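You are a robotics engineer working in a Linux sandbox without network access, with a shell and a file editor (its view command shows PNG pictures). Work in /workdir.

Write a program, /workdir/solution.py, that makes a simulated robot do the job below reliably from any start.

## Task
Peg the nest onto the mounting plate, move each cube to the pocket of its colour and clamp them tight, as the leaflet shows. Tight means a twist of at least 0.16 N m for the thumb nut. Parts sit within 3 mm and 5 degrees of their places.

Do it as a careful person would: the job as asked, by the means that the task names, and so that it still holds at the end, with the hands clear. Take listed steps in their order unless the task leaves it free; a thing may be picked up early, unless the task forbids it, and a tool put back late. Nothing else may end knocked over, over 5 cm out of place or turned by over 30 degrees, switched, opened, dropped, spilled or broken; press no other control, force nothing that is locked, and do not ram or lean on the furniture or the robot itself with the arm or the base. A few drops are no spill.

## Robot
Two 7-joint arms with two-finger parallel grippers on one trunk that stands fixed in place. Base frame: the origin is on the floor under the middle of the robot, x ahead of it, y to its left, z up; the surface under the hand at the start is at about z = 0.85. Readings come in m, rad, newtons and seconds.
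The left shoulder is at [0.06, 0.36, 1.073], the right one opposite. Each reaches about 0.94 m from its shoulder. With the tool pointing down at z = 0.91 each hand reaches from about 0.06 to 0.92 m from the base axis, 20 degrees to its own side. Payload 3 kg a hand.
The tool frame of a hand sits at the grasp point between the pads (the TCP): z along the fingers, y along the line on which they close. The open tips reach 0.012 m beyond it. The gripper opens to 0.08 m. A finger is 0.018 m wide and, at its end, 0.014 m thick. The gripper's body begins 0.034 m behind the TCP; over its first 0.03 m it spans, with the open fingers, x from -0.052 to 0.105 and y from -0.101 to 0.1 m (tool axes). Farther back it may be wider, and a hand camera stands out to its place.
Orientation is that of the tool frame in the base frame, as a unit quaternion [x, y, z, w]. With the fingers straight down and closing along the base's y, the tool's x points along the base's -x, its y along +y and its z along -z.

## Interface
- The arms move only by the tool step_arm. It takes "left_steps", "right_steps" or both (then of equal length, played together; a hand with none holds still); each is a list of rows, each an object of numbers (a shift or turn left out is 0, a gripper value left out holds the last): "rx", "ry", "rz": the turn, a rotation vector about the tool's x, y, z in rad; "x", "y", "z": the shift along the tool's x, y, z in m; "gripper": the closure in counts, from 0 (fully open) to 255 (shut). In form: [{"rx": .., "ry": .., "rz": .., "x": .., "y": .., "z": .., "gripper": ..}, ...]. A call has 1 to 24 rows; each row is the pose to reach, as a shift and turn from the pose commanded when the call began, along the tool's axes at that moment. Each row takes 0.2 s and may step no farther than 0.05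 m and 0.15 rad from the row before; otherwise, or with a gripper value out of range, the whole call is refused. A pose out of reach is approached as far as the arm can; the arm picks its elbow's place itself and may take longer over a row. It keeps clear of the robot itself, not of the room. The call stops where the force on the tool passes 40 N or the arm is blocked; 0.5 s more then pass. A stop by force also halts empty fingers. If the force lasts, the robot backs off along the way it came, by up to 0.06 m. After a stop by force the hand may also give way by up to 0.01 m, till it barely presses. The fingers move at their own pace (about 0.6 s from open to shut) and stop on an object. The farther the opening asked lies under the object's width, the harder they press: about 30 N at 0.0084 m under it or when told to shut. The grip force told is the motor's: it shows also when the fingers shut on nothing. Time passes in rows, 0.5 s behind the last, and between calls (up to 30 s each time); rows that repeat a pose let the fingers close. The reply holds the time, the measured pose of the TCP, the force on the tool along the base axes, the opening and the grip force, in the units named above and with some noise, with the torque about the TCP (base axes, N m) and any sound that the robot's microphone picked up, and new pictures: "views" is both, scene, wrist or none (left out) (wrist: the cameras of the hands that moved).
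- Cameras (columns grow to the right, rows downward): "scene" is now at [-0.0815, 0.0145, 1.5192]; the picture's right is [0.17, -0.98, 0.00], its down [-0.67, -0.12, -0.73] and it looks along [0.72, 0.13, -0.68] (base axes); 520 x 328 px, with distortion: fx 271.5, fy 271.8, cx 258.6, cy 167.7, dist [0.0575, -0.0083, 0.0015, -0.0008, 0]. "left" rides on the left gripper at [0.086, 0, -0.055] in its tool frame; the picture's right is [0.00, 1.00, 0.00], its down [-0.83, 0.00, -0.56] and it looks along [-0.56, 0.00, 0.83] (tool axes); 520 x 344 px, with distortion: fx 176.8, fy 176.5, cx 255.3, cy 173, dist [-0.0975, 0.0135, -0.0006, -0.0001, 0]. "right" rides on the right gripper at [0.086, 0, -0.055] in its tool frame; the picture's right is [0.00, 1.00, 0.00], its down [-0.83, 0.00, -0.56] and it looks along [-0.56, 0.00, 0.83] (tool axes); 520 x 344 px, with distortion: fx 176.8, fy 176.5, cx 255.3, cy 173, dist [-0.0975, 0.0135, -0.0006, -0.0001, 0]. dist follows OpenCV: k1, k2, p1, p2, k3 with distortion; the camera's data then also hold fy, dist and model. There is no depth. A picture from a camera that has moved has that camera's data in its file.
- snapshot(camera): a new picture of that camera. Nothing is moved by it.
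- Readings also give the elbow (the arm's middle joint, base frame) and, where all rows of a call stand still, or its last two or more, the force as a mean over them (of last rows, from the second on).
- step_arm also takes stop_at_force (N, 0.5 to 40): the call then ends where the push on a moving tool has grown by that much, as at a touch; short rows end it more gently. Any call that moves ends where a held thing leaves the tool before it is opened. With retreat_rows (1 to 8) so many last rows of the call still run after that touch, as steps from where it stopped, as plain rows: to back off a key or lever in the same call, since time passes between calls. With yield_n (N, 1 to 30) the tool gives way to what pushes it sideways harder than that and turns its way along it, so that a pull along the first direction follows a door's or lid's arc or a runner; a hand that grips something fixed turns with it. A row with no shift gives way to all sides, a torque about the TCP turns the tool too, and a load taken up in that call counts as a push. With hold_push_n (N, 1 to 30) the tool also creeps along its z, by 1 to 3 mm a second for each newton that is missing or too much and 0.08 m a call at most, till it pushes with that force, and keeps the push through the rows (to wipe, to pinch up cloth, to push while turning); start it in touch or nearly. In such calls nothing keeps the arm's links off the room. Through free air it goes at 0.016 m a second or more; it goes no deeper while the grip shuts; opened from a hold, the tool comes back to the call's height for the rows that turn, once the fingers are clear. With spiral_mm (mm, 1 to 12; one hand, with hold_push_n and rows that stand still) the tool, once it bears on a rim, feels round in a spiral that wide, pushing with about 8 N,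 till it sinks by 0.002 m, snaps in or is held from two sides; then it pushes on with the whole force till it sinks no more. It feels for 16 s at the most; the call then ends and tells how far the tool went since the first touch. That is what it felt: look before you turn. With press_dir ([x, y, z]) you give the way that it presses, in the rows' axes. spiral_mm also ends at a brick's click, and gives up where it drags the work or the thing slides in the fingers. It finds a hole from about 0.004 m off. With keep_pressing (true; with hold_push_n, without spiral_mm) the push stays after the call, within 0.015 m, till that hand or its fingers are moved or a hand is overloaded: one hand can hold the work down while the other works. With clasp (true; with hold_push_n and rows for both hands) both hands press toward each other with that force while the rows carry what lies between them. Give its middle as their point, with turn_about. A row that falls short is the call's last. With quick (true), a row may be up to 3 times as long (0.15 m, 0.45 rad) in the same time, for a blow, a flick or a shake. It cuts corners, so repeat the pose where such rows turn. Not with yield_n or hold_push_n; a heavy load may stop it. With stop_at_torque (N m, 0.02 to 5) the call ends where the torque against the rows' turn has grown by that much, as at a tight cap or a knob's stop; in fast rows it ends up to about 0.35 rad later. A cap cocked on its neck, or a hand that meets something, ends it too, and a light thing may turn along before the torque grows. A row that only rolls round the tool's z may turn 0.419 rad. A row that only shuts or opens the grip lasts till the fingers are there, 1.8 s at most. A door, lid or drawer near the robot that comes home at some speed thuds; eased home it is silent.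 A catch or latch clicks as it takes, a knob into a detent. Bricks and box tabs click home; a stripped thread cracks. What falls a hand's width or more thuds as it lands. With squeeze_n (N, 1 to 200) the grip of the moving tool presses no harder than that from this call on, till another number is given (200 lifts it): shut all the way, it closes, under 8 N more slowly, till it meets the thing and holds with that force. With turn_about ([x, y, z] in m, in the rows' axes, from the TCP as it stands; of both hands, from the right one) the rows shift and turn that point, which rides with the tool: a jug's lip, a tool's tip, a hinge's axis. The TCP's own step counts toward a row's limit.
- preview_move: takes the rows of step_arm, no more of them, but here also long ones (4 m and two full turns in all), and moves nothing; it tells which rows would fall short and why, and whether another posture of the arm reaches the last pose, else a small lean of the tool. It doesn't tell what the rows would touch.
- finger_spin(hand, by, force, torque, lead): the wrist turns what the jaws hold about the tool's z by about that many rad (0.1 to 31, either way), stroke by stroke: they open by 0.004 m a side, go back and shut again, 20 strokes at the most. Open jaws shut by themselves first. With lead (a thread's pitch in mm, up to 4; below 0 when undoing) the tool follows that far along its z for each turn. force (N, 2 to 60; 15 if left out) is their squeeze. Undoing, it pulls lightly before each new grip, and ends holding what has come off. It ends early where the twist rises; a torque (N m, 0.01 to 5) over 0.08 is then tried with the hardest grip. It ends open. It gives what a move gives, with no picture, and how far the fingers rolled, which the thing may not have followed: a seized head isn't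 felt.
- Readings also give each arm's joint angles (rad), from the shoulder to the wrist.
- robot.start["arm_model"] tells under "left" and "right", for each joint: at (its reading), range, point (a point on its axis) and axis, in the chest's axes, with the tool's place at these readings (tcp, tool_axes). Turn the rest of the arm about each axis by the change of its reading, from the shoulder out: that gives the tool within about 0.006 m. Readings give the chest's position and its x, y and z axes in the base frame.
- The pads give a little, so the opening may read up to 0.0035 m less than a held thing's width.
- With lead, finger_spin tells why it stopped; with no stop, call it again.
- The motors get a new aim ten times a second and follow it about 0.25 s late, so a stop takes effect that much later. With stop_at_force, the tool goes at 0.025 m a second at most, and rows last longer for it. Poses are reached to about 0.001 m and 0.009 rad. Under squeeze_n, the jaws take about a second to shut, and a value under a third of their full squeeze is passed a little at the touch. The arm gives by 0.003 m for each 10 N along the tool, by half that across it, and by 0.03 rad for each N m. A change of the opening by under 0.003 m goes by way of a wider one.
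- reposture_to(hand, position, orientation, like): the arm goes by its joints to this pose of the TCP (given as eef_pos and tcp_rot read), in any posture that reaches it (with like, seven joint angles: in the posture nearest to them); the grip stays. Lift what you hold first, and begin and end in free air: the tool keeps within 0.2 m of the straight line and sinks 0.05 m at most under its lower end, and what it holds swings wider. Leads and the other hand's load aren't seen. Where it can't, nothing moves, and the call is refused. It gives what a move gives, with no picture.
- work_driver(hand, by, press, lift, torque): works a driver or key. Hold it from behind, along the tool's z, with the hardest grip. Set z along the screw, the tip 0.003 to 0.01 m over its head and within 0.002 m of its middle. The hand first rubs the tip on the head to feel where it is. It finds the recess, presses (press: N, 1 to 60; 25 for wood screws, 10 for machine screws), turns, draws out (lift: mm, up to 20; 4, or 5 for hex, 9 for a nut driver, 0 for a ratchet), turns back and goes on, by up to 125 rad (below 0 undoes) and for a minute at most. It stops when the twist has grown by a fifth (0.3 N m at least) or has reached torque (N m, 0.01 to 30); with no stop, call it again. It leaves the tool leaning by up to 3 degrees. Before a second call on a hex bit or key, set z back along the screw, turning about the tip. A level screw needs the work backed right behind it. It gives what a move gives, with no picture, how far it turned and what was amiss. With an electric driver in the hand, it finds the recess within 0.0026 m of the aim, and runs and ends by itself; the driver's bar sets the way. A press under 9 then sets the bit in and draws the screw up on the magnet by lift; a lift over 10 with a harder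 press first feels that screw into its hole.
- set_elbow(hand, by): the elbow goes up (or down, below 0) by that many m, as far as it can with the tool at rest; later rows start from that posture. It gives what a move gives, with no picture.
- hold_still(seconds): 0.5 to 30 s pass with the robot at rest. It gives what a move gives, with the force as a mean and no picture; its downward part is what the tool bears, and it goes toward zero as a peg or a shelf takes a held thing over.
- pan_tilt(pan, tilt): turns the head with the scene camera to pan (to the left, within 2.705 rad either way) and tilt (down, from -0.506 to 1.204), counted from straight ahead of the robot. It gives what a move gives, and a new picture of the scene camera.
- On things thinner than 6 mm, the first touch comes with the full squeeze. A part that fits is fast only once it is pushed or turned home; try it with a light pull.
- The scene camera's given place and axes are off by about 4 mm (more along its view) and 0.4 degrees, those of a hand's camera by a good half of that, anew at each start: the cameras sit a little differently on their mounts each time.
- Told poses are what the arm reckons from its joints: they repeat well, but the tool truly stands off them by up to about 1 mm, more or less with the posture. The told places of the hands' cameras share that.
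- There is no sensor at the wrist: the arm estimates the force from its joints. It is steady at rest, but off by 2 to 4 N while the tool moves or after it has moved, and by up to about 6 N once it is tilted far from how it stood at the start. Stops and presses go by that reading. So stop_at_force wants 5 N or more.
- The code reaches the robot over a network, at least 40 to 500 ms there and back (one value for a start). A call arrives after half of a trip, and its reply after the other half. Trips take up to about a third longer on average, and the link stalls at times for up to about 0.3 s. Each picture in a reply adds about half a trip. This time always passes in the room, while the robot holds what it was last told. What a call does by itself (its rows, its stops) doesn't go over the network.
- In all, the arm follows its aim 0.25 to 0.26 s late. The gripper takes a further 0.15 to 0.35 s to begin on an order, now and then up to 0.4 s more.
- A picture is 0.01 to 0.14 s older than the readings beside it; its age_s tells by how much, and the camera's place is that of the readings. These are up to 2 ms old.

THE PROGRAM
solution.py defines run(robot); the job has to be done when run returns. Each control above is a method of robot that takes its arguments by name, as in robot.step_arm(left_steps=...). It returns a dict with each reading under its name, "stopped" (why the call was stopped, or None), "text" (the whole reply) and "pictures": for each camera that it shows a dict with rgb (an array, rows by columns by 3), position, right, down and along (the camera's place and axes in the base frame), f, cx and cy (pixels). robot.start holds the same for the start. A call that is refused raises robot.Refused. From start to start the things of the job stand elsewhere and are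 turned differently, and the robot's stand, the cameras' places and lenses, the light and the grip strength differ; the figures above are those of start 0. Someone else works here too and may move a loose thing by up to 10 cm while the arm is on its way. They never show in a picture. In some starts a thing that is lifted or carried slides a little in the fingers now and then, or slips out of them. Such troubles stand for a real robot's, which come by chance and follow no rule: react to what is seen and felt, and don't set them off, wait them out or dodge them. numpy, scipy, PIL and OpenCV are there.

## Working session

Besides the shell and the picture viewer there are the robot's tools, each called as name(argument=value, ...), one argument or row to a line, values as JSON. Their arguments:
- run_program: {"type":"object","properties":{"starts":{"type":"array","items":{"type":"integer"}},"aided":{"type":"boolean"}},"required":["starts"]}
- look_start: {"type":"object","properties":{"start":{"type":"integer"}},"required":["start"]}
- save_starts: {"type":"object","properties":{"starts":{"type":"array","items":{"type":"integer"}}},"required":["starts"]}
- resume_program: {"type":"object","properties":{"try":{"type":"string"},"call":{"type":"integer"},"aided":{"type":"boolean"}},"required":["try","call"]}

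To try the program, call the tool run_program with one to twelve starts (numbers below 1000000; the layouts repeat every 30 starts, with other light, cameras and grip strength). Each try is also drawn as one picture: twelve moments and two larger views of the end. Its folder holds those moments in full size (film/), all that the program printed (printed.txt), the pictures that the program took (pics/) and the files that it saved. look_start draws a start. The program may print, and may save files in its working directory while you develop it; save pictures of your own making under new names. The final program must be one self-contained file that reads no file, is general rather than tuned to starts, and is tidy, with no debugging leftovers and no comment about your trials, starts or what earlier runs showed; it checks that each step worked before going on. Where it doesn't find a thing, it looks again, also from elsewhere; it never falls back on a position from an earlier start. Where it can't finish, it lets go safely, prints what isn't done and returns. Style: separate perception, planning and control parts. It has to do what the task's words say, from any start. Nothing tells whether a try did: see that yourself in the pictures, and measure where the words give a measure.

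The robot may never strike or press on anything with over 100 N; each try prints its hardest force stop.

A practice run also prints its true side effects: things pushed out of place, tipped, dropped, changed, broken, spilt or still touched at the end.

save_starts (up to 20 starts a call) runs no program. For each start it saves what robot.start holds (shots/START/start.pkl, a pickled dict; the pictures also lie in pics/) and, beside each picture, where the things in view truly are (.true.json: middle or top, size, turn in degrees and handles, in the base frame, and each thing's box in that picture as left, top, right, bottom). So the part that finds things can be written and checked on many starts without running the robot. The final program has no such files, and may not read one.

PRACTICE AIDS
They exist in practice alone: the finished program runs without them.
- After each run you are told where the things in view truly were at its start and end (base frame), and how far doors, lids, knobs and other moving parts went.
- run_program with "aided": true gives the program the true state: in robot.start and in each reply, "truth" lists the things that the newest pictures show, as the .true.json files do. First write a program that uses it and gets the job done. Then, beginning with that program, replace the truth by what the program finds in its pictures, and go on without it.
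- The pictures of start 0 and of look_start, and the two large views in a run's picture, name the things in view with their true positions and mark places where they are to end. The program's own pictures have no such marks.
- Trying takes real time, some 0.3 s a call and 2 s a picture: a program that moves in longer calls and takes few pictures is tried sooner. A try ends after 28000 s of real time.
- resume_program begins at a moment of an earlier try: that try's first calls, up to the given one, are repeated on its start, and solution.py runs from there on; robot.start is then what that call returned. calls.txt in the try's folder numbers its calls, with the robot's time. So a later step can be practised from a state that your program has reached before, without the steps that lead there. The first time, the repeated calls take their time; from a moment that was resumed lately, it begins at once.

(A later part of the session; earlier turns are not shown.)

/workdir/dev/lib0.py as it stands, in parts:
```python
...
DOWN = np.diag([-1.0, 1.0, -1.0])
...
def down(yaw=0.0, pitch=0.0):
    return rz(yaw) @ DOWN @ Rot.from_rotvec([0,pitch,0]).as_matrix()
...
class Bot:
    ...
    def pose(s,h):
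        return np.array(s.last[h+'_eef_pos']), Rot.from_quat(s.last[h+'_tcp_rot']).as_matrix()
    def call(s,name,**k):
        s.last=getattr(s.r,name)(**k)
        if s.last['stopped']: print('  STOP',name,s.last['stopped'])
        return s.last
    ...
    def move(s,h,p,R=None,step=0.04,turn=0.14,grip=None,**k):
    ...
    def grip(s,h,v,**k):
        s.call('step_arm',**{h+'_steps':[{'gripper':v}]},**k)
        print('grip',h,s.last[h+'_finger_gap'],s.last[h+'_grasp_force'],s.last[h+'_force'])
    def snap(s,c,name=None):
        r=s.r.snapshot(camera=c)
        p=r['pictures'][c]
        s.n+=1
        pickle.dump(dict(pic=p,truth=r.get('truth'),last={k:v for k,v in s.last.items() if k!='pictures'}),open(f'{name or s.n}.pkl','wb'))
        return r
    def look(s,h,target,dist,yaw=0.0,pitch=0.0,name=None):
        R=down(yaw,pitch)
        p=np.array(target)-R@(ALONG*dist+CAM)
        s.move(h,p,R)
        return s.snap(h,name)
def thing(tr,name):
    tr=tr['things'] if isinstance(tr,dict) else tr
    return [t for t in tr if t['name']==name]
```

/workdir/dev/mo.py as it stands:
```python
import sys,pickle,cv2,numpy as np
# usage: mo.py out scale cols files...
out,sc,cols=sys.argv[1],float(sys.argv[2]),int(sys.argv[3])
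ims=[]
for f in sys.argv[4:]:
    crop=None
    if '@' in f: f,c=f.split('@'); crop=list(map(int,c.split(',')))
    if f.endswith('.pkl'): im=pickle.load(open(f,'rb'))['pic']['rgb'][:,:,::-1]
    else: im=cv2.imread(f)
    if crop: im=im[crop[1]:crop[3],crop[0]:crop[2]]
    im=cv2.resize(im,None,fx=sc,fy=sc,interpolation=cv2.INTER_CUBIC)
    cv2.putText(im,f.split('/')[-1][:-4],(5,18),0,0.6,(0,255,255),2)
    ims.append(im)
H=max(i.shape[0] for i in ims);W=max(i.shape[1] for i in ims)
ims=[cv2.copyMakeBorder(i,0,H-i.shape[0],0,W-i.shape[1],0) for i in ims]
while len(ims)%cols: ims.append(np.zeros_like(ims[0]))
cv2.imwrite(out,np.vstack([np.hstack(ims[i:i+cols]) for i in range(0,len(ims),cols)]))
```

View /workdir/tmp/a.png

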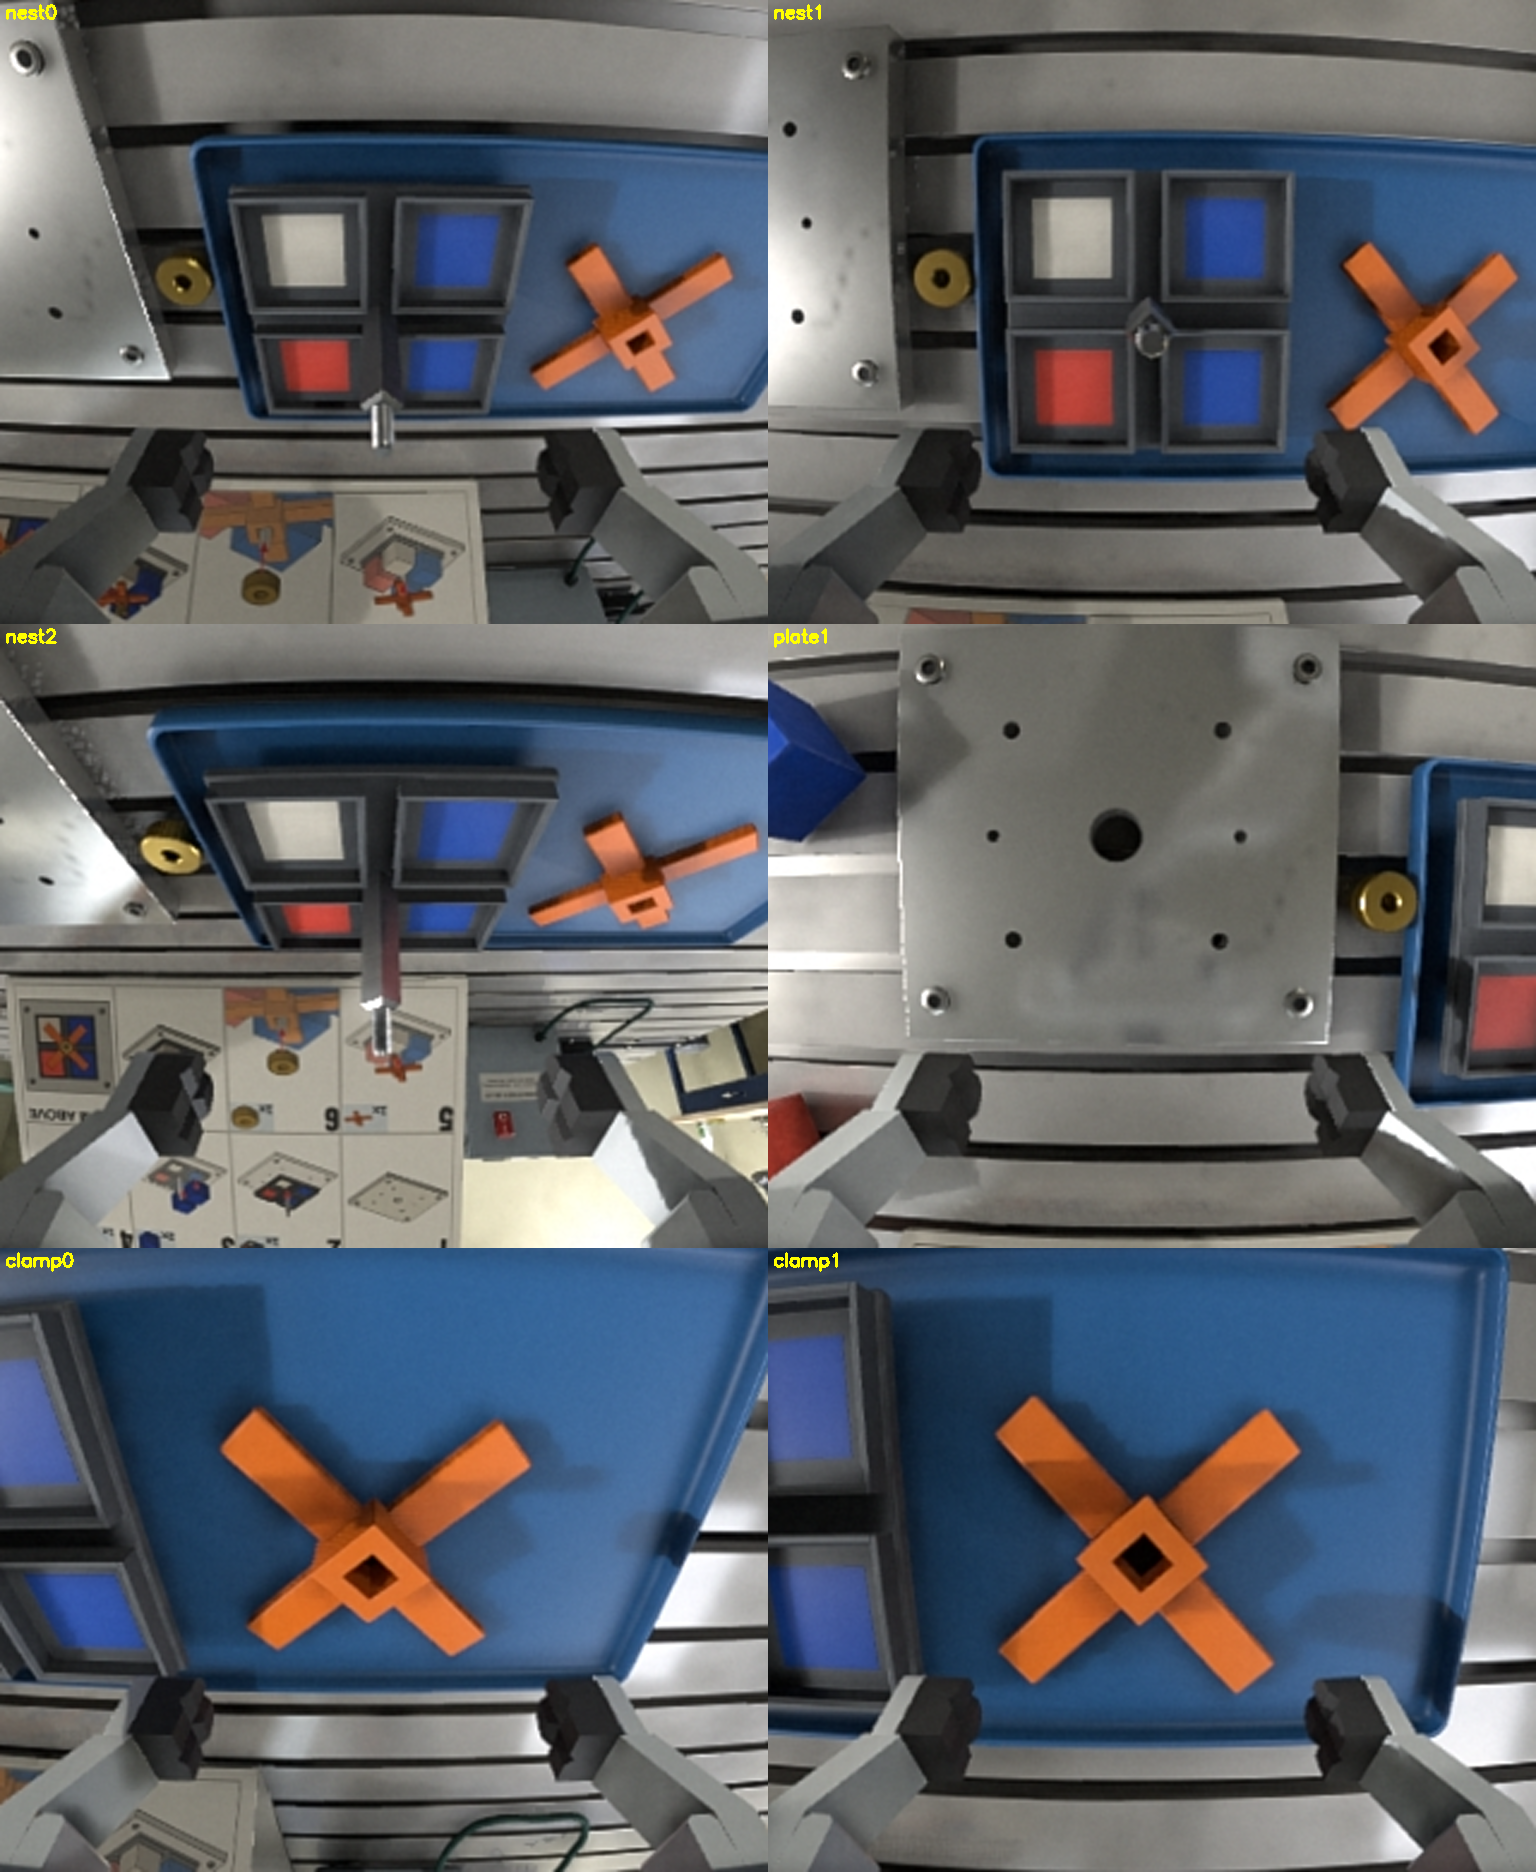

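View /workdir/runs/004_start5/film.png

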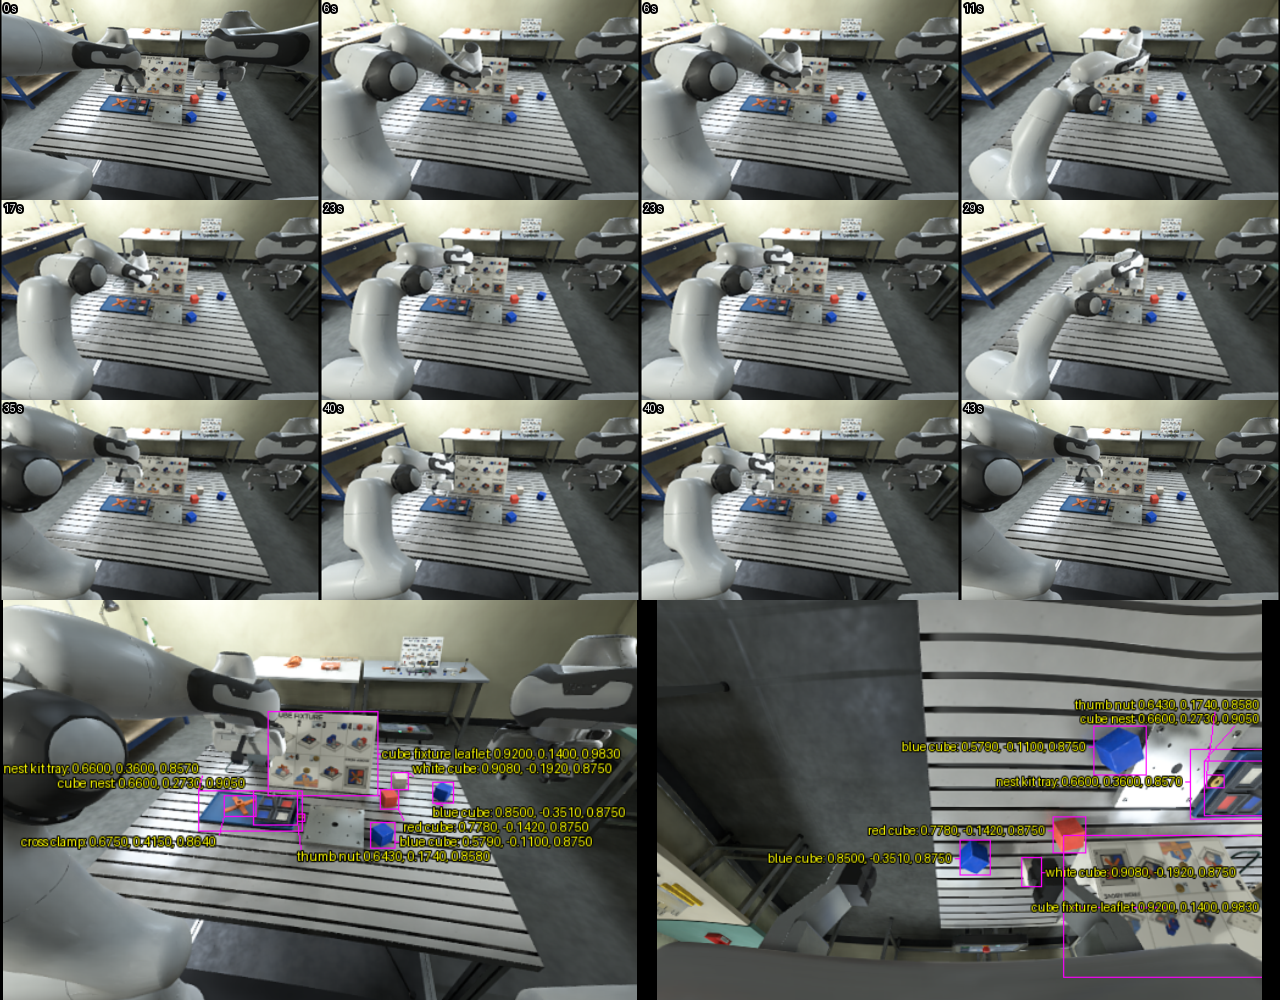

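```bash
cd /workdir && cat > dev/geo.py <<'E'
import pickle,cv2,numpy as np
np.set_printoptions(precision=4, suppress=True, linewidth=160)
def load(f): return pickle.load(open(f,'rb'))['pic']
def proj(p,P):
    P=np.asarray(P,float); d=P-p['position']
    z=d@p['along']; x=d@p['right']/z; y=d@p['down']/z
    k1,k2,p1,p2,k3=p['dist']; r2=x*x+y*y; f=1+r2*(k1+r2*(k2+r2*k3))
    xd=x*f+2*p1*x*y+p2*(r2+2*x*x); yd=y*f+p1*(r2+2*y*y)+2*p2*x*y
    return np.stack([p['f']*xd+p['cx'],p['fy']*yd+p['cy']],-1)
def ray(p,uv):
    K=np.array([[p['f'],0,p['cx']],[0,p['fy'],p['cy']],[0,0,1]])
    n=cv2.undistortPointsIter(np.array(uv,float).reshape(-1,1,2),K,np.array(p['dist'],float),None,None,(3,50,1e-9)).reshape(-1,2)
    d=n[:,:1]*p['right']+n[:,1:]*p['down']+p['along']
    return d/np.linalg.norm(d,axis=1,keepdims=True)
def onplane(p,uv,z):
    d=ray(p,uv); return p['position']+d*((z-p['position'][2])/d[:,2:])
def rect(p,c,half,res=0.00025,U=(0,-1,0),V=(-1,0,0),grid=0.01):
    n=int(2*half/res)+1; a=np.linspace(-half,half,n)
    P=np.array(c)+a[None,:,None]*np.array(U)+a[:,None,None]*np.array(V)
    uv=proj(p,P).astype(np.float32)
    im=cv2.remap(p['rgb'][:,:,::-1].copy(),uv[...,0],uv[...,1],cv2.INTER_CUBIC)
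    if grid:
        o=im.copy()
        for k in range(-int(half/grid),int(half/grid)+1):
            i=int(round((k*grid+half)/res)); col=(0,255,255) if k==0 else (0,255,0)
            cv2.line(o,(i,0),(i,n),col,1); cv2.line(o,(0,i),(n,i),col,1)
        im=cv2.addWeighted(im,.75,o,.25,0)
    return im
def tri(ps,uvs):
    A=np.zeros((3,3));b=np.zeros(3)
    for p,uv in zip(ps,uvs):
        d=ray(p,uv)[0];M=np.eye(3)-np.outer(d,d);A+=M;b+=M@p['position']
    return np.linalg.solve(A,b)
E
cat > dev/e2.py <<'E'
def run(robot):
    b=Bot(robot)
    n=thing(robot.start['truth'],'cube nest')[0]
    c=np.array(n['centre']); yaw=math.radians(n['yaw'])
    print(n)
    b.move('right',[0.5,-0.3,1.1],down())
    b.move('left',[c[0],c[1],1.1],down())
    b.look('left',[c[0],c[1],0.87],0.22,0,0.5,'n0')
    b.look('left',[c[0],c[1],0.87],0.22,0,0.0,'n1')
    a=(yaw+math.pi/4+math.pi/4)%(math.pi/2)-math.pi/4
    b.move('left',[c[0],c[1],1.0],down(a),grip=130)
    b.snap('left','n2')
    b.move('left',[c[0],c[1],0.96],down(a))
    b.snap('left','n3')
    b.move('left',[c[0],c[1],0.93],down(a))
    b.snap('left','n4')
    b.grip('left',255)
    b.snap('left','n5')
    b.move('left',[c[0],c[1],1.1],down(a))
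    r=b.snap('left','n6'); print(thing(r['truth'],'cube nest'))
    b.move('left',[0.62,0.15,1.2],down(a-yaw))
    print(robot.hold_still(seconds=1)['text'])
    r=b.snap('left','n7'); print(thing(r['truth'],'cube nest'))
    b.look('right',[0.62,0.15,1.14],0.26,math.pi/2,-0.99,'u0')
    r=b.look('right',[0.62,0.15,1.14],0.2,math.pi/2,-0.99,'u1'); print(thing(r['truth'],'cube nest'))
    b.look('right',[0.62,0.15,1.13],0.2,math.pi/2,-1.4,'u2')
    b.look('right',[0.62,0.15,1.13],0.17,math.pi/2,-1.6,'u3')
    b.look('right',[0.62,0.15,1.13],0.2,math.pi/2-0.5,-1.2,'u4')
E
cat dev/lib0.py dev/e2.py > solution.py
python3 - <<'E'
import sys; sys.path.insert(0,'dev')
from geo import *
R='runs/004_start5/'
a=load(R+'plate1.pkl');b=load(R+'plate0.pkl')
def blobs(p,z):
    im=rect(p,[0.66,0.06,z],0.11,0.0003)
    return im
cv2.imwrite('tmp/a.png',np.hstack([blobs(a,0.865),blobs(b,0.865)]))
E
```

```text
(no output)
```

View /workdir/tmp/a.png

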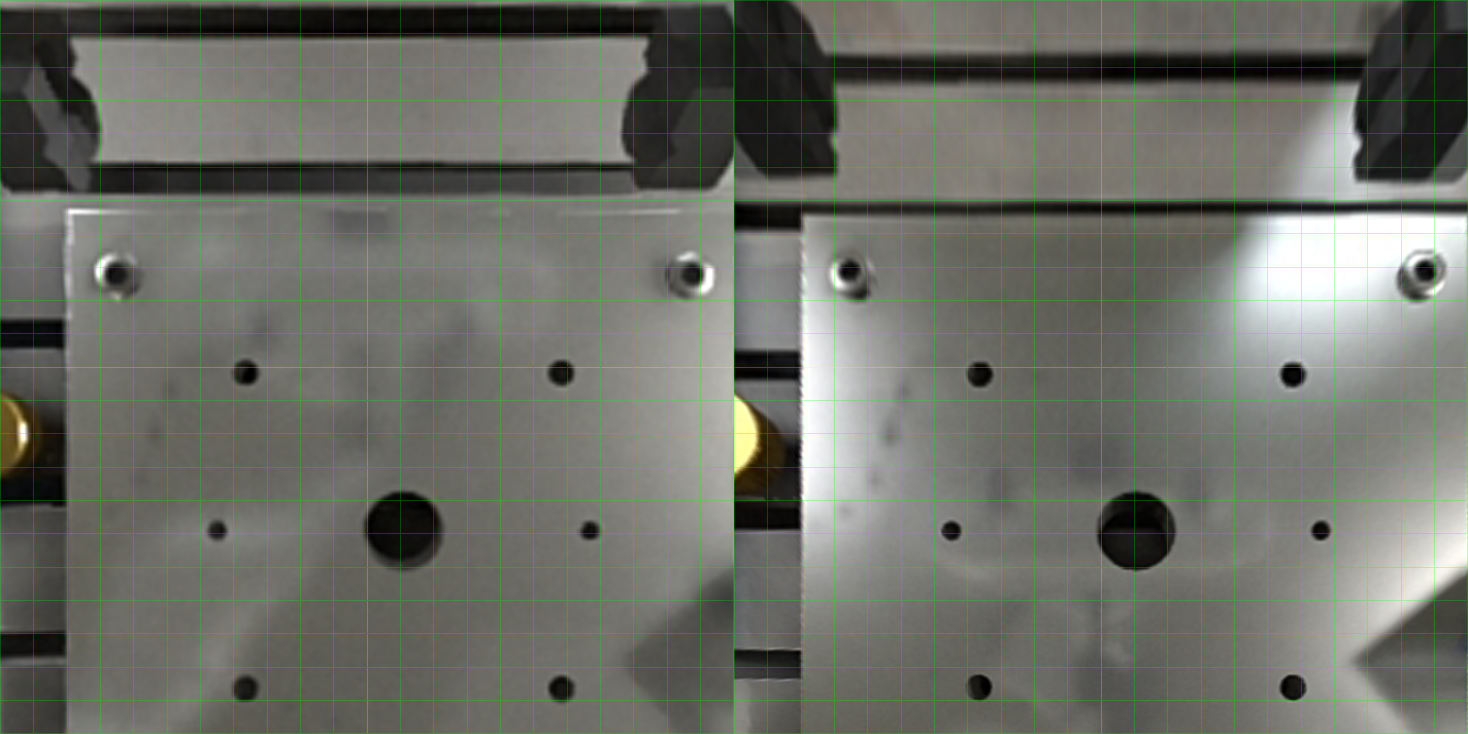

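run_program(
  starts=[3],
  aided=true,
)

```text
start 3: the program ran to its end; ended at 25 s after 29 calls; force stops 0; side effects: nest is still touched; picture: runs/005_start3/film.png
truly, at the start (base frame, m): cube nest middle [0.55, 0.183, 0.901], turned 3.0 degrees; blue cube middle [0.726, -0.393, 0.875], turned 177.0 degrees; white cube middle [0.951, -0.354, 0.875], turned -16.0 degrees; red cube middle [0.739, -0.236, 0.875], turned -106.0 degrees; blue cube middle [0.542, -0.395, 0.875], turned -72.0 degrees; cross clamp middle [0.725, 0.315, 0.864], turned -48.0 degrees; thumb nut middle [0.581, 0.341, 0.858], turned 80.0 degrees; nest kit tray middle [0.71, 0.26, 0.857], turned -90.0 degrees
truly, at the end (base frame, m): cube nest middle [0.619, 0.15, 1.171], turned 0.0 degrees; blue cube middle [0.726, -0.393, 0.875], turned 177.0 degrees; white cube middle [0.951, -0.354, 0.875], turned -16.0 degrees; red cube middle [0.739, -0.236, 0.875], turned -106.0 degrees; blue cube middle [0.542, -0.395, 0.875], turned -72.0 degrees; cross clamp middle [0.725, 0.315, 0.864], turned -48.0 degrees; thumb nut middle [0.581, 0.341, 0.858], turned 80.0 degrees; nest kit tray middle [0.71, 0.26, 0.857], turned -90.0 degrees; cube fixture leaflet middle [0.97, 0.04, 0.983], turned -90.0 degrees
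9
move left t=7.4 [0.5504 0.1819 1.0007] err [ 0.4 -1.1  0.7] [ 0.51    0.0497 -0.1984] F [-1.1, -0.3, -1.8] gap 0.0388
move left t=8.6 [0.5497 0.1832 0.9603] err [-0.3  0.2  0.3] [-0.0411 -0.107   0.0566] F [-1.1, 0.5, 0.7] gap 0.0388
move left t=9.5 [0.5498 0.1825 0.9301] err [-0.2 -0.5  0.1] [0.     0.     0.0566] F [-0.4, -0.9, 0.7] gap 0.0388
grip left 0.0116 33.2 [0.2, 0.1, 1.0]
move left t=12.6 [0.5506 0.1834 1.0992] err [ 0.6  0.4 -0.8] [-0.107   0.0411  0.0566] F [0.2, 0.5, -2.6] gap 0.0116
[{'name': 'cube nest', 'centre': [0.55, 0.184, 1.07], 'size': [0.132, 0.132, 0.101], 'yaw': 3.0, 'tilt': 0, 'foot_top_z': [1.019, 1.12]}]
move left t=14.1 [0.6192 0.1497 1.2004] err [-0.8 -0.3  0.4] [ 0.0438  0.1058 -0.0282] F [-2.1, 0.7, -2.6] gap 0.0116
time_s: 15.7
left_eef_pos: [0.6195, 0.15, 1.2007]
left_tcp_rot: [0.383, 0.924, -0.001, 0.0]
left_force: [-1.9, -0.1, -2.8]
left_mean force: [-1.14, -0.07, -2.21]
left_torque: [-0.05, -0.08, 0.08]
left_finger_gap: 0.0116
left_grasp_force: 32.5
left_joint angles: [0.201, 0.117, 0.171, 1.59, -0.019, 1.436, -0.414]
left_elbow: [0.1722, 0.323, 1.3769]
right_eef_pos: [0.4997, -0.2999, 1.1002]
right_tcp_rot: [0.0, 1.0, 0.0, 0.001]
right_force: [-0.5, -0.7, -0.8]
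right_mean force: [-0.55, -0.68, -0.68]
right_torque: [0.0, -0.07, 0.14]
right_finger_gap: 0.0799
right_grasp_force: 0.1
right_joint angles: [0.049, -0.337, 0.08, 2.354, 0.03, 1.124, 0.11]
right_elbow: [0.0329, -0.3552, 1.398]
chest position: [-0.0001, 0.0, 1.0727]
chest axes: [[1.0, 0.0, 0.0], [0.0, 1.0, 0.0], [0.0, 0.0, 1.0]]
head pan, tilt: [-0.019, 0.7]
[{'name': 'cube nest', 'centre': [0.619, 0.15, 1.171], 'size': [0.132, 0.132, 0.101], 'yaw': 0.0, 'tilt': 0, 'foot_top_z': [1.121, 1.222]}]
move right t=19.1 [ 0.6214 -0.0172  1.1763] err [ 1.4    -0.4353 -0.7708] [-0.0774  0.0328  0.1098] F [1.6, -0.9, -1.1] gap 0.0799
move right t=20.2 [0.6208 0.0423 1.1787] err [ 0.8    -0.9199  0.5563] [-0.0774  0.1868 -0.1754] F [1.3, -0.4, -0.3] gap 0.0799
[{'name': 'cube nest', 'centre': [0.619, 0.15, 1.171], 'size': [0.132, 0.132, 0.101], 'yaw': 0.0, 'tilt': 0, 'foot_top_z': [1.12, 1.222]}]
move right t=21.6 [0.6196 0.0384 1.1221] err [-0.4     1.5347 -0.3189] [ 0.4347 -0.186  -0.1566] F [0.8, -0.3, 0.8] gap 0.0799
move right t=22.9 [0.6197 0.0642 1.1174] err [-0.3    -0.7024 -0.315 ] [-0.4128  0.1179 -0.2275] F [2.1, -2.4, 0.7] gap 0.0799
move right t=24.7 [0.5666 0.0514 1.145 ] err [ 0.4806  0.0277 -0.0464] [ 0.2096 -0.2402  0.356 ] F [2.6, -0.6, 0.2] gap 0.0799
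```

```bash
cd /workdir && R=runs/005_start3; python3 dev/mo.py tmp/a.png 1.8 3 $R/u{0,1,2,3,4}.pkl@100,40,420,300 $R/n{2,4,5,6}.pkl@100,40,420,300
```

```text
(no output)
```

View /workdir/tmp/a.png

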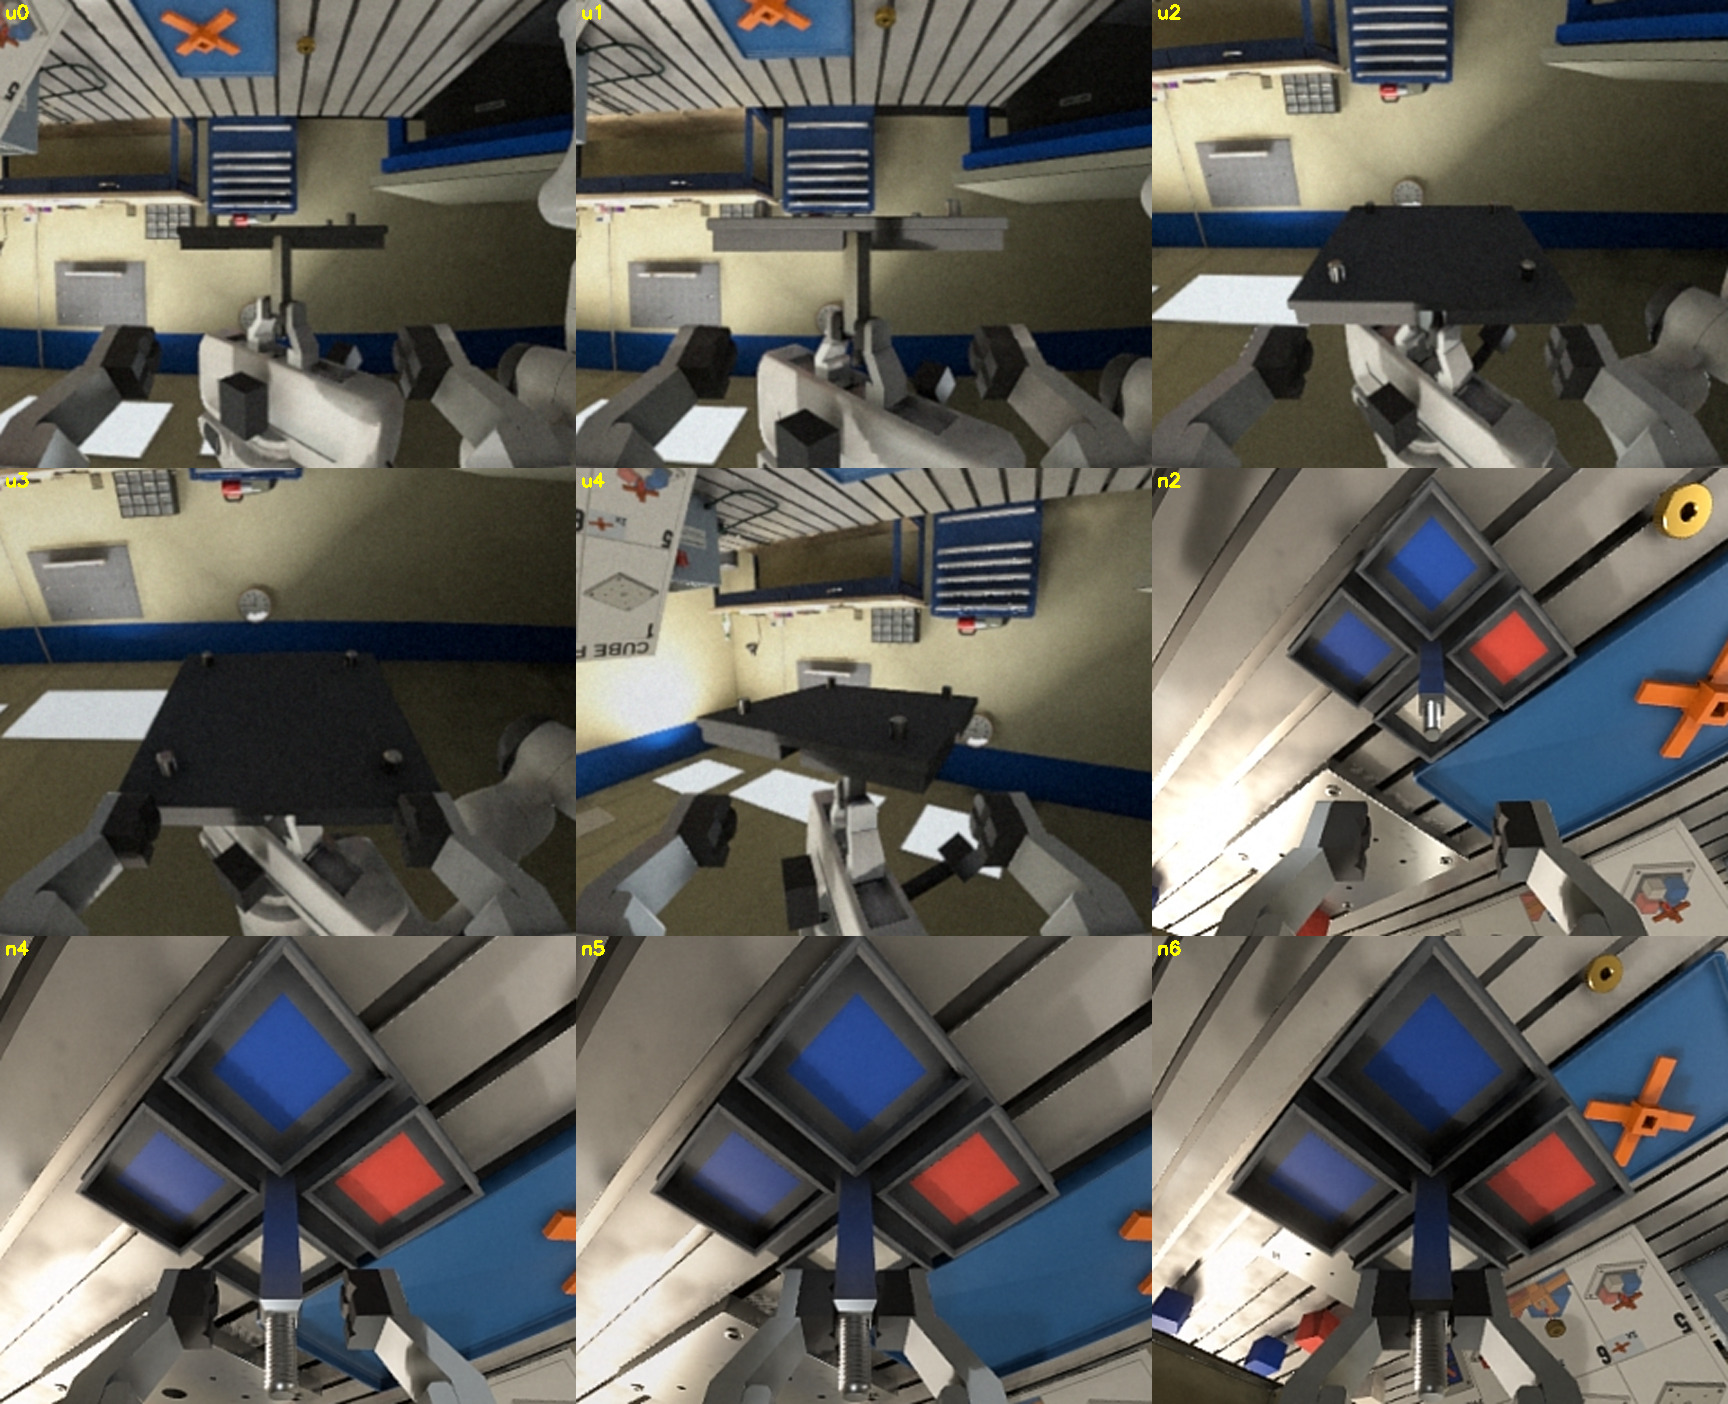

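```bash
cd /workdir && python3 - <<'E'
import sys; sys.path.insert(0,'dev')
from geo import *
R='runs/005_start3/'
u1=load(R+'u1.pkl'); print(u1['position'])
u1=dict(u1); u1['rgb']=np.clip((u1['rgb']/255.)**0.6*255,0,255).astype(np.uint8)
# front face y=0.15-0.066 ; pegs y=0.15-0.0473; post y=0.15
ims=[rect(u1,[0.6195,y,1.15],0.075,0.0001,U=(1,0,0),V=(0,0,-1),grid=0.005)[650:1150] for y in (0.084,0.1027)]
n=load(R+'n4.pkl')
a=np.radians(-42)
print(n['position'],n['right'])
U=n['right']
i2=rect(n,[0.5498,0.1825,0.93],0.03,0.0001,U=U,V=(0,0,-1),grid=0.005)
fw=np.array([np.cos(a),np.sin(a),0])
i3=rect(n,np.array([0.5498,0.1825,0.93])-0.006*fw,0.03,0.0001,U=U,V=(0,0,-1),grid=0.005)
o=np.hstack([i2,i3]); o=cv2.copyMakeBorder(o,0,0,0,1501-o.shape[1],0)
cv2.imwrite('tmp/a.png',np.vstack(ims+[o]))
E
```

```text
[ 0.6208 -0.05    1.1365]
[0.4856 0.2392 0.9837] [ 0.6703  0.7421 -0.0002]Traceback (most recent call last):
  File "<stdin>", line 16, in <module>
    return _nx.concatenate(arrs, 0, dtype=dtype, casting=casting)
           ~~~~~~~~~~~~~~~^^^^^^^^^^^^^^^^^^^^^^^^^^^^^^^^^^^^^^^
ValueError: all the input array dimensions except for the concatenation axis must match exactly, but along dimension 1, the array at index 0 has size 1500 and the array at index 2 has size 1501
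```

View /workdir/tmp/a.png

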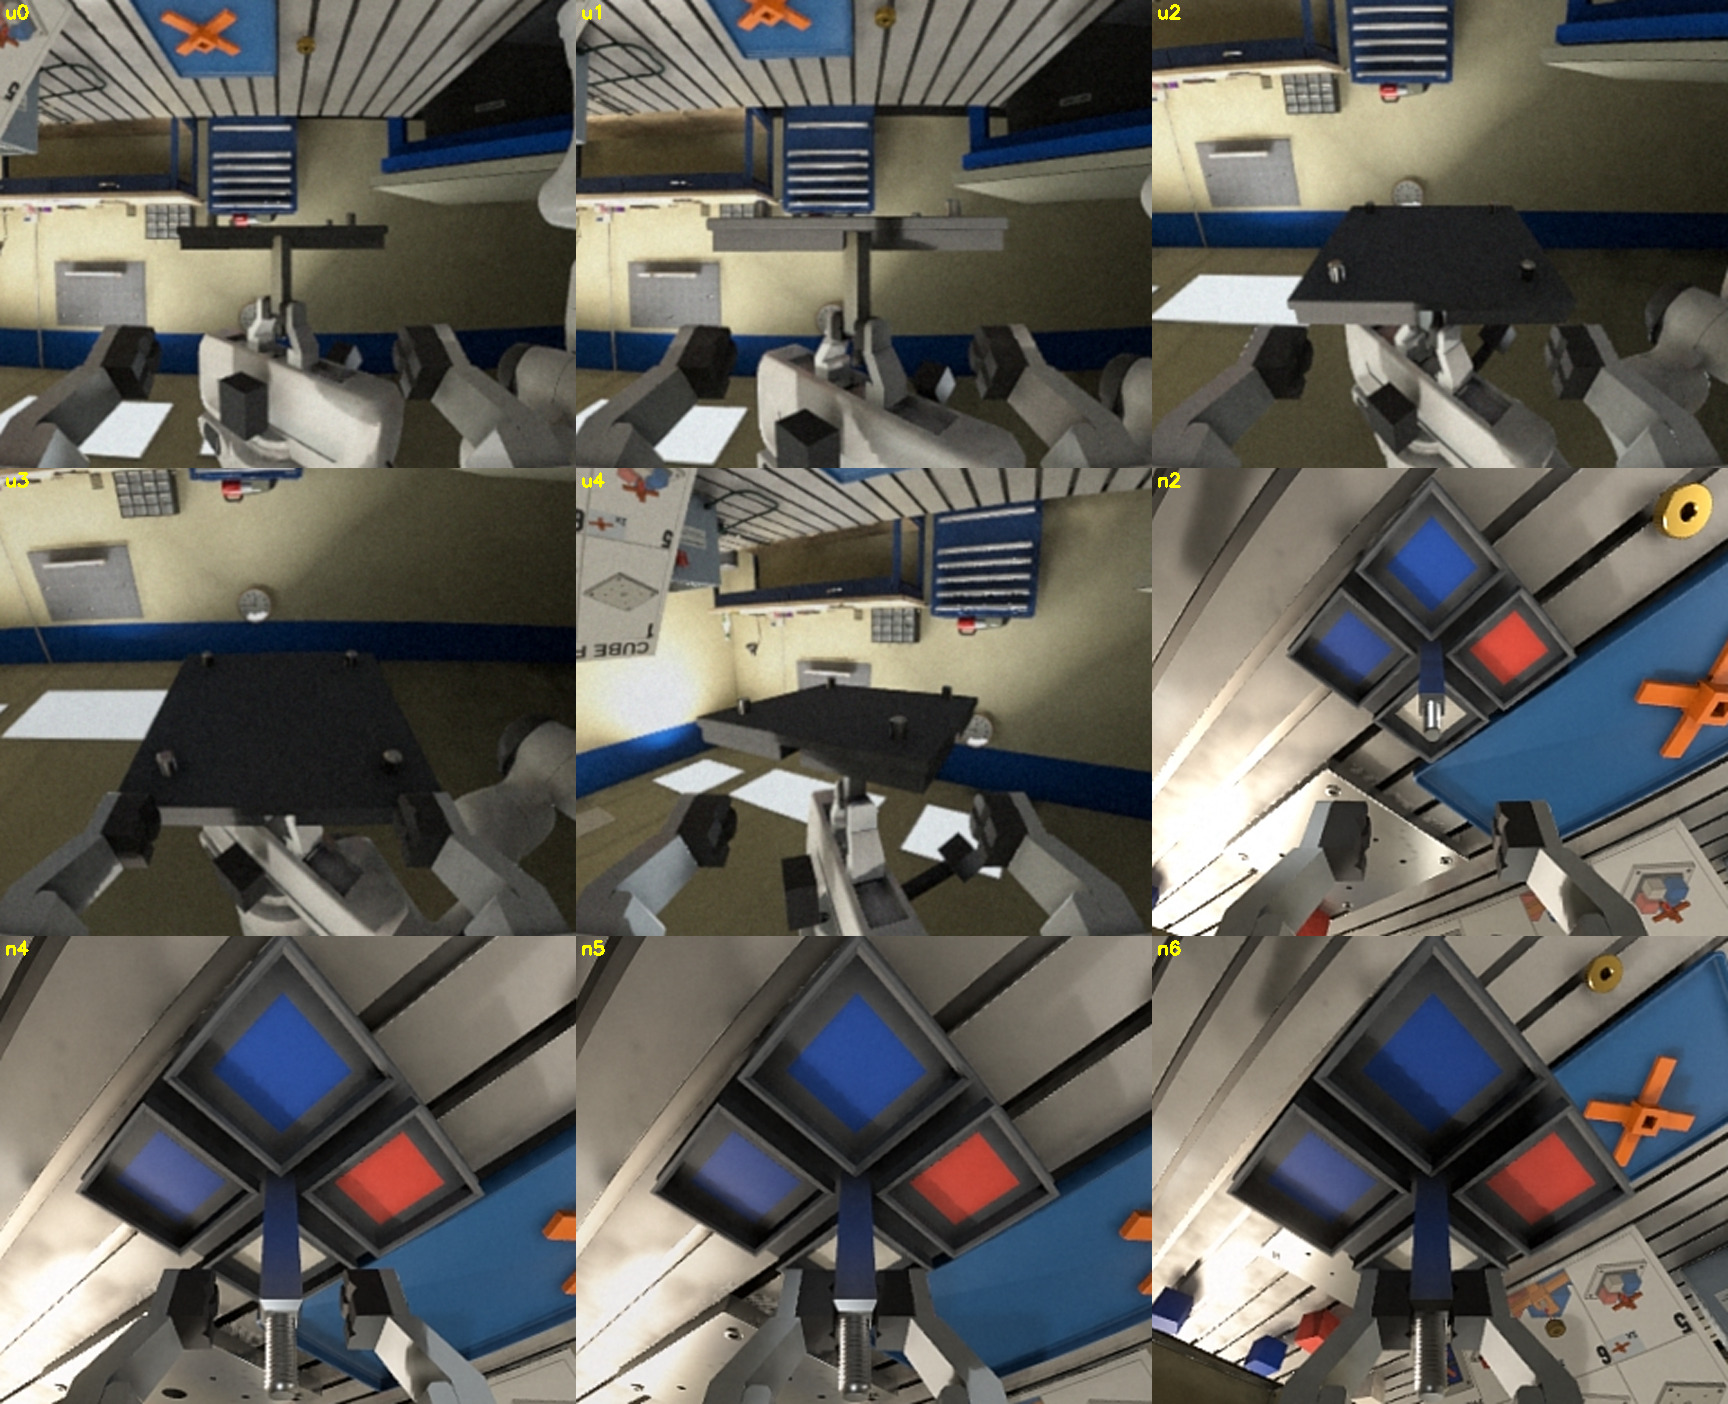

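```bash
cd /workdir && sed -i 's/n=int(2\*half\/res)+1/n=int(round(2*half\/res))+1/' dev/geo.py && python3 - <<'E'
import sys; sys.path.insert(0,'dev')
from geo import *
R='runs/005_start3/'
u1=load(R+'u1.pkl'); print(u1['position'])
u1=dict(u1); u1['rgb']=np.clip((u1['rgb']/255.)**0.6*255,0,255).astype(np.uint8)
ims=[rect(u1,[0.6195,y,1.15],0.075,0.0001,U=(1,0,0),V=(0,0,-1),grid=0.005)[750:1100] for y in (0.084,0.1027)]
n=load(R+'n4.pkl')
a=np.radians(-42)
U=n['right']
i2=rect(n,[0.5498,0.1825,0.93],0.03,0.0001,U=U,V=(0,0,-1),grid=0.005)
fw=np.array([np.cos(a),np.sin(a),0])
i3=rect(n,np.array([0.5498,0.1825,0.93])-0.006*fw,0.03,0.0001,U=U,V=(0,0,-1),grid=0.005)
o=np.hstack([i2,i3]); o=cv2.copyMakeBorder(o,0,0,0,1501-o.shape[1],0)
cv2.imwrite('tmp/a.png',np.vstack(ims+[o]))
E
```

```text
[ 0.6208 -0.05    1.1365]
```

View /workdir/tmp/a.png

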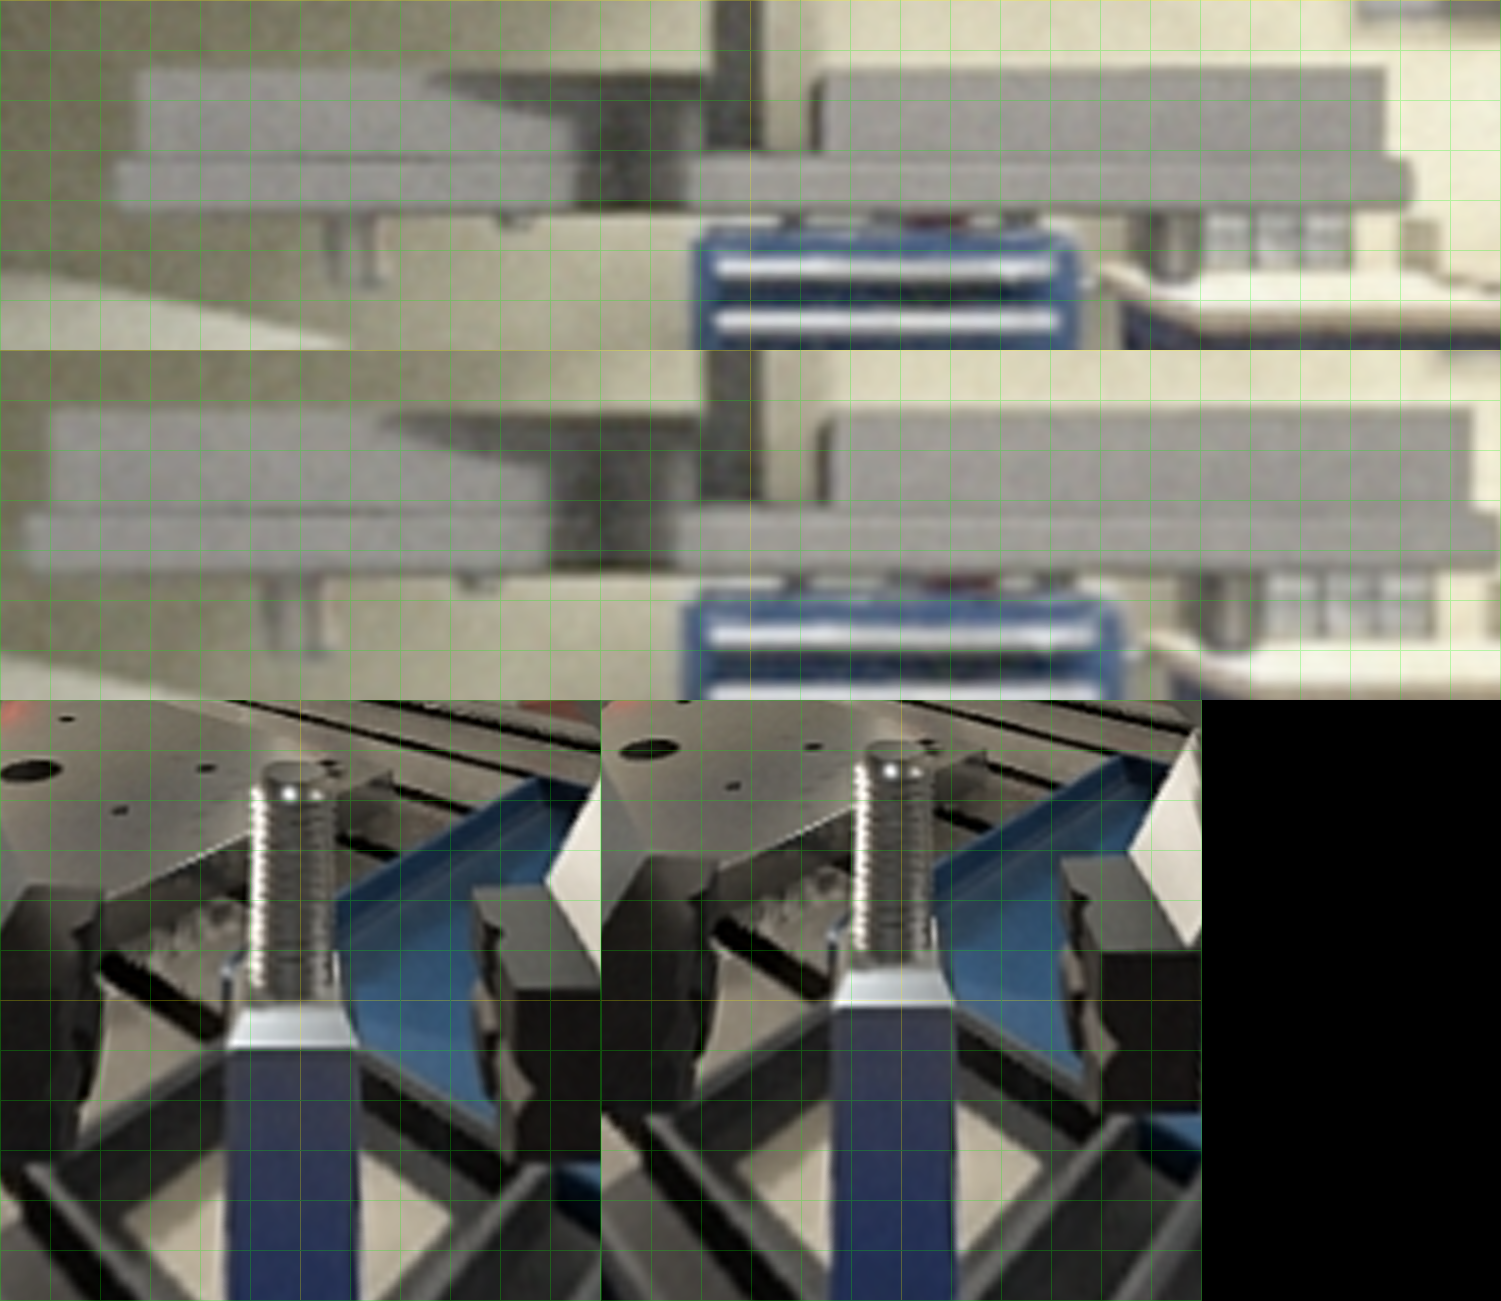

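```bash
cd /workdir && cat > dev/e3.py <<'E'
def run(robot):
    b=Bot(robot)
    t=thing(robot.start['truth'],'nest kit tray')[0]['centre']
    P=np.array([t[0]-0.05,t[1]-0.31,0.865])
    b.move('right',[0.5,-0.35,1.1],down())
    b.move('left',P+[0,0,0.15],down())
    def show(tag):
        p,R=b.pose('left'); print(tag,b.last['time_s'],(p-P)*1000,np.degrees(Rot.from_matrix(R@DOWN.T).as_rotvec()),b.last['left_force'],b.last.get('left_mean force'))
    for i in range(3):
        b.call('hold_still',seconds=0.5); show('hold')
    for i in range(2):
        b.call('step_arm',left_steps=[{}]); show('zero')
    for i in range(4):
        b.call('step_arm',left_steps=[{'x':0.0003}]); show('x+.3')
    for i in range(3):
        b.call('step_arm',left_steps=[{'x':-0.001}]*3); show('x-1')
    for i in range(3):
        b.call('step_arm',left_steps=[{'y':0.001}]*3); show('y+1')
    for i in range(2):
        b.call('step_arm',left_steps=[{'y':-0.03},{'y':-0.06}]); show('y-60')
        b.call('step_arm',left_steps=[{'y':0.03},{'y':0.06}]); show('y+60')
    for i in range(2):
        b.call('step_arm',left_steps=[{'y':-0.03}]+[{'y':-0.06}]*4); show('y-60 s')
        b.call('step_arm',left_steps=[{'y':0.03}]+[{'y':0.06}]*4); show('y+60 s')
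    print(b.last['text'])
    print(robot.preview_move(left_steps=[{'x':-0.4}])['text'])
    print({k:v for k,v in robot.preview_move(left_steps=[{'x':-0.1}]).items()})
    for h,s in (('left',-1),('right',1)):
        b.move(h,P+[0,0,0.15],down())
        for i,(yaw,pitch,d) in enumerate(((-1.2,0,0.19),(-0.6,0.3,0.18),(0,0,0.17),(0,0.3,0.25),(0.7,0,0.22),(1.5,0.2,0.18),(2.3,0,0.2))):
            b.look(h,P+[0,0,0],d+0.02,yaw*s,pitch,f'{h}{i}')
        b.move(h,P+[0,0,0.2],down(s*1.2))
        b.move(h,[0.5,-0.35*s,1.1],down())
E
cat dev/lib0.py dev/e3.py > solution.py
```

```text
(no output)
```

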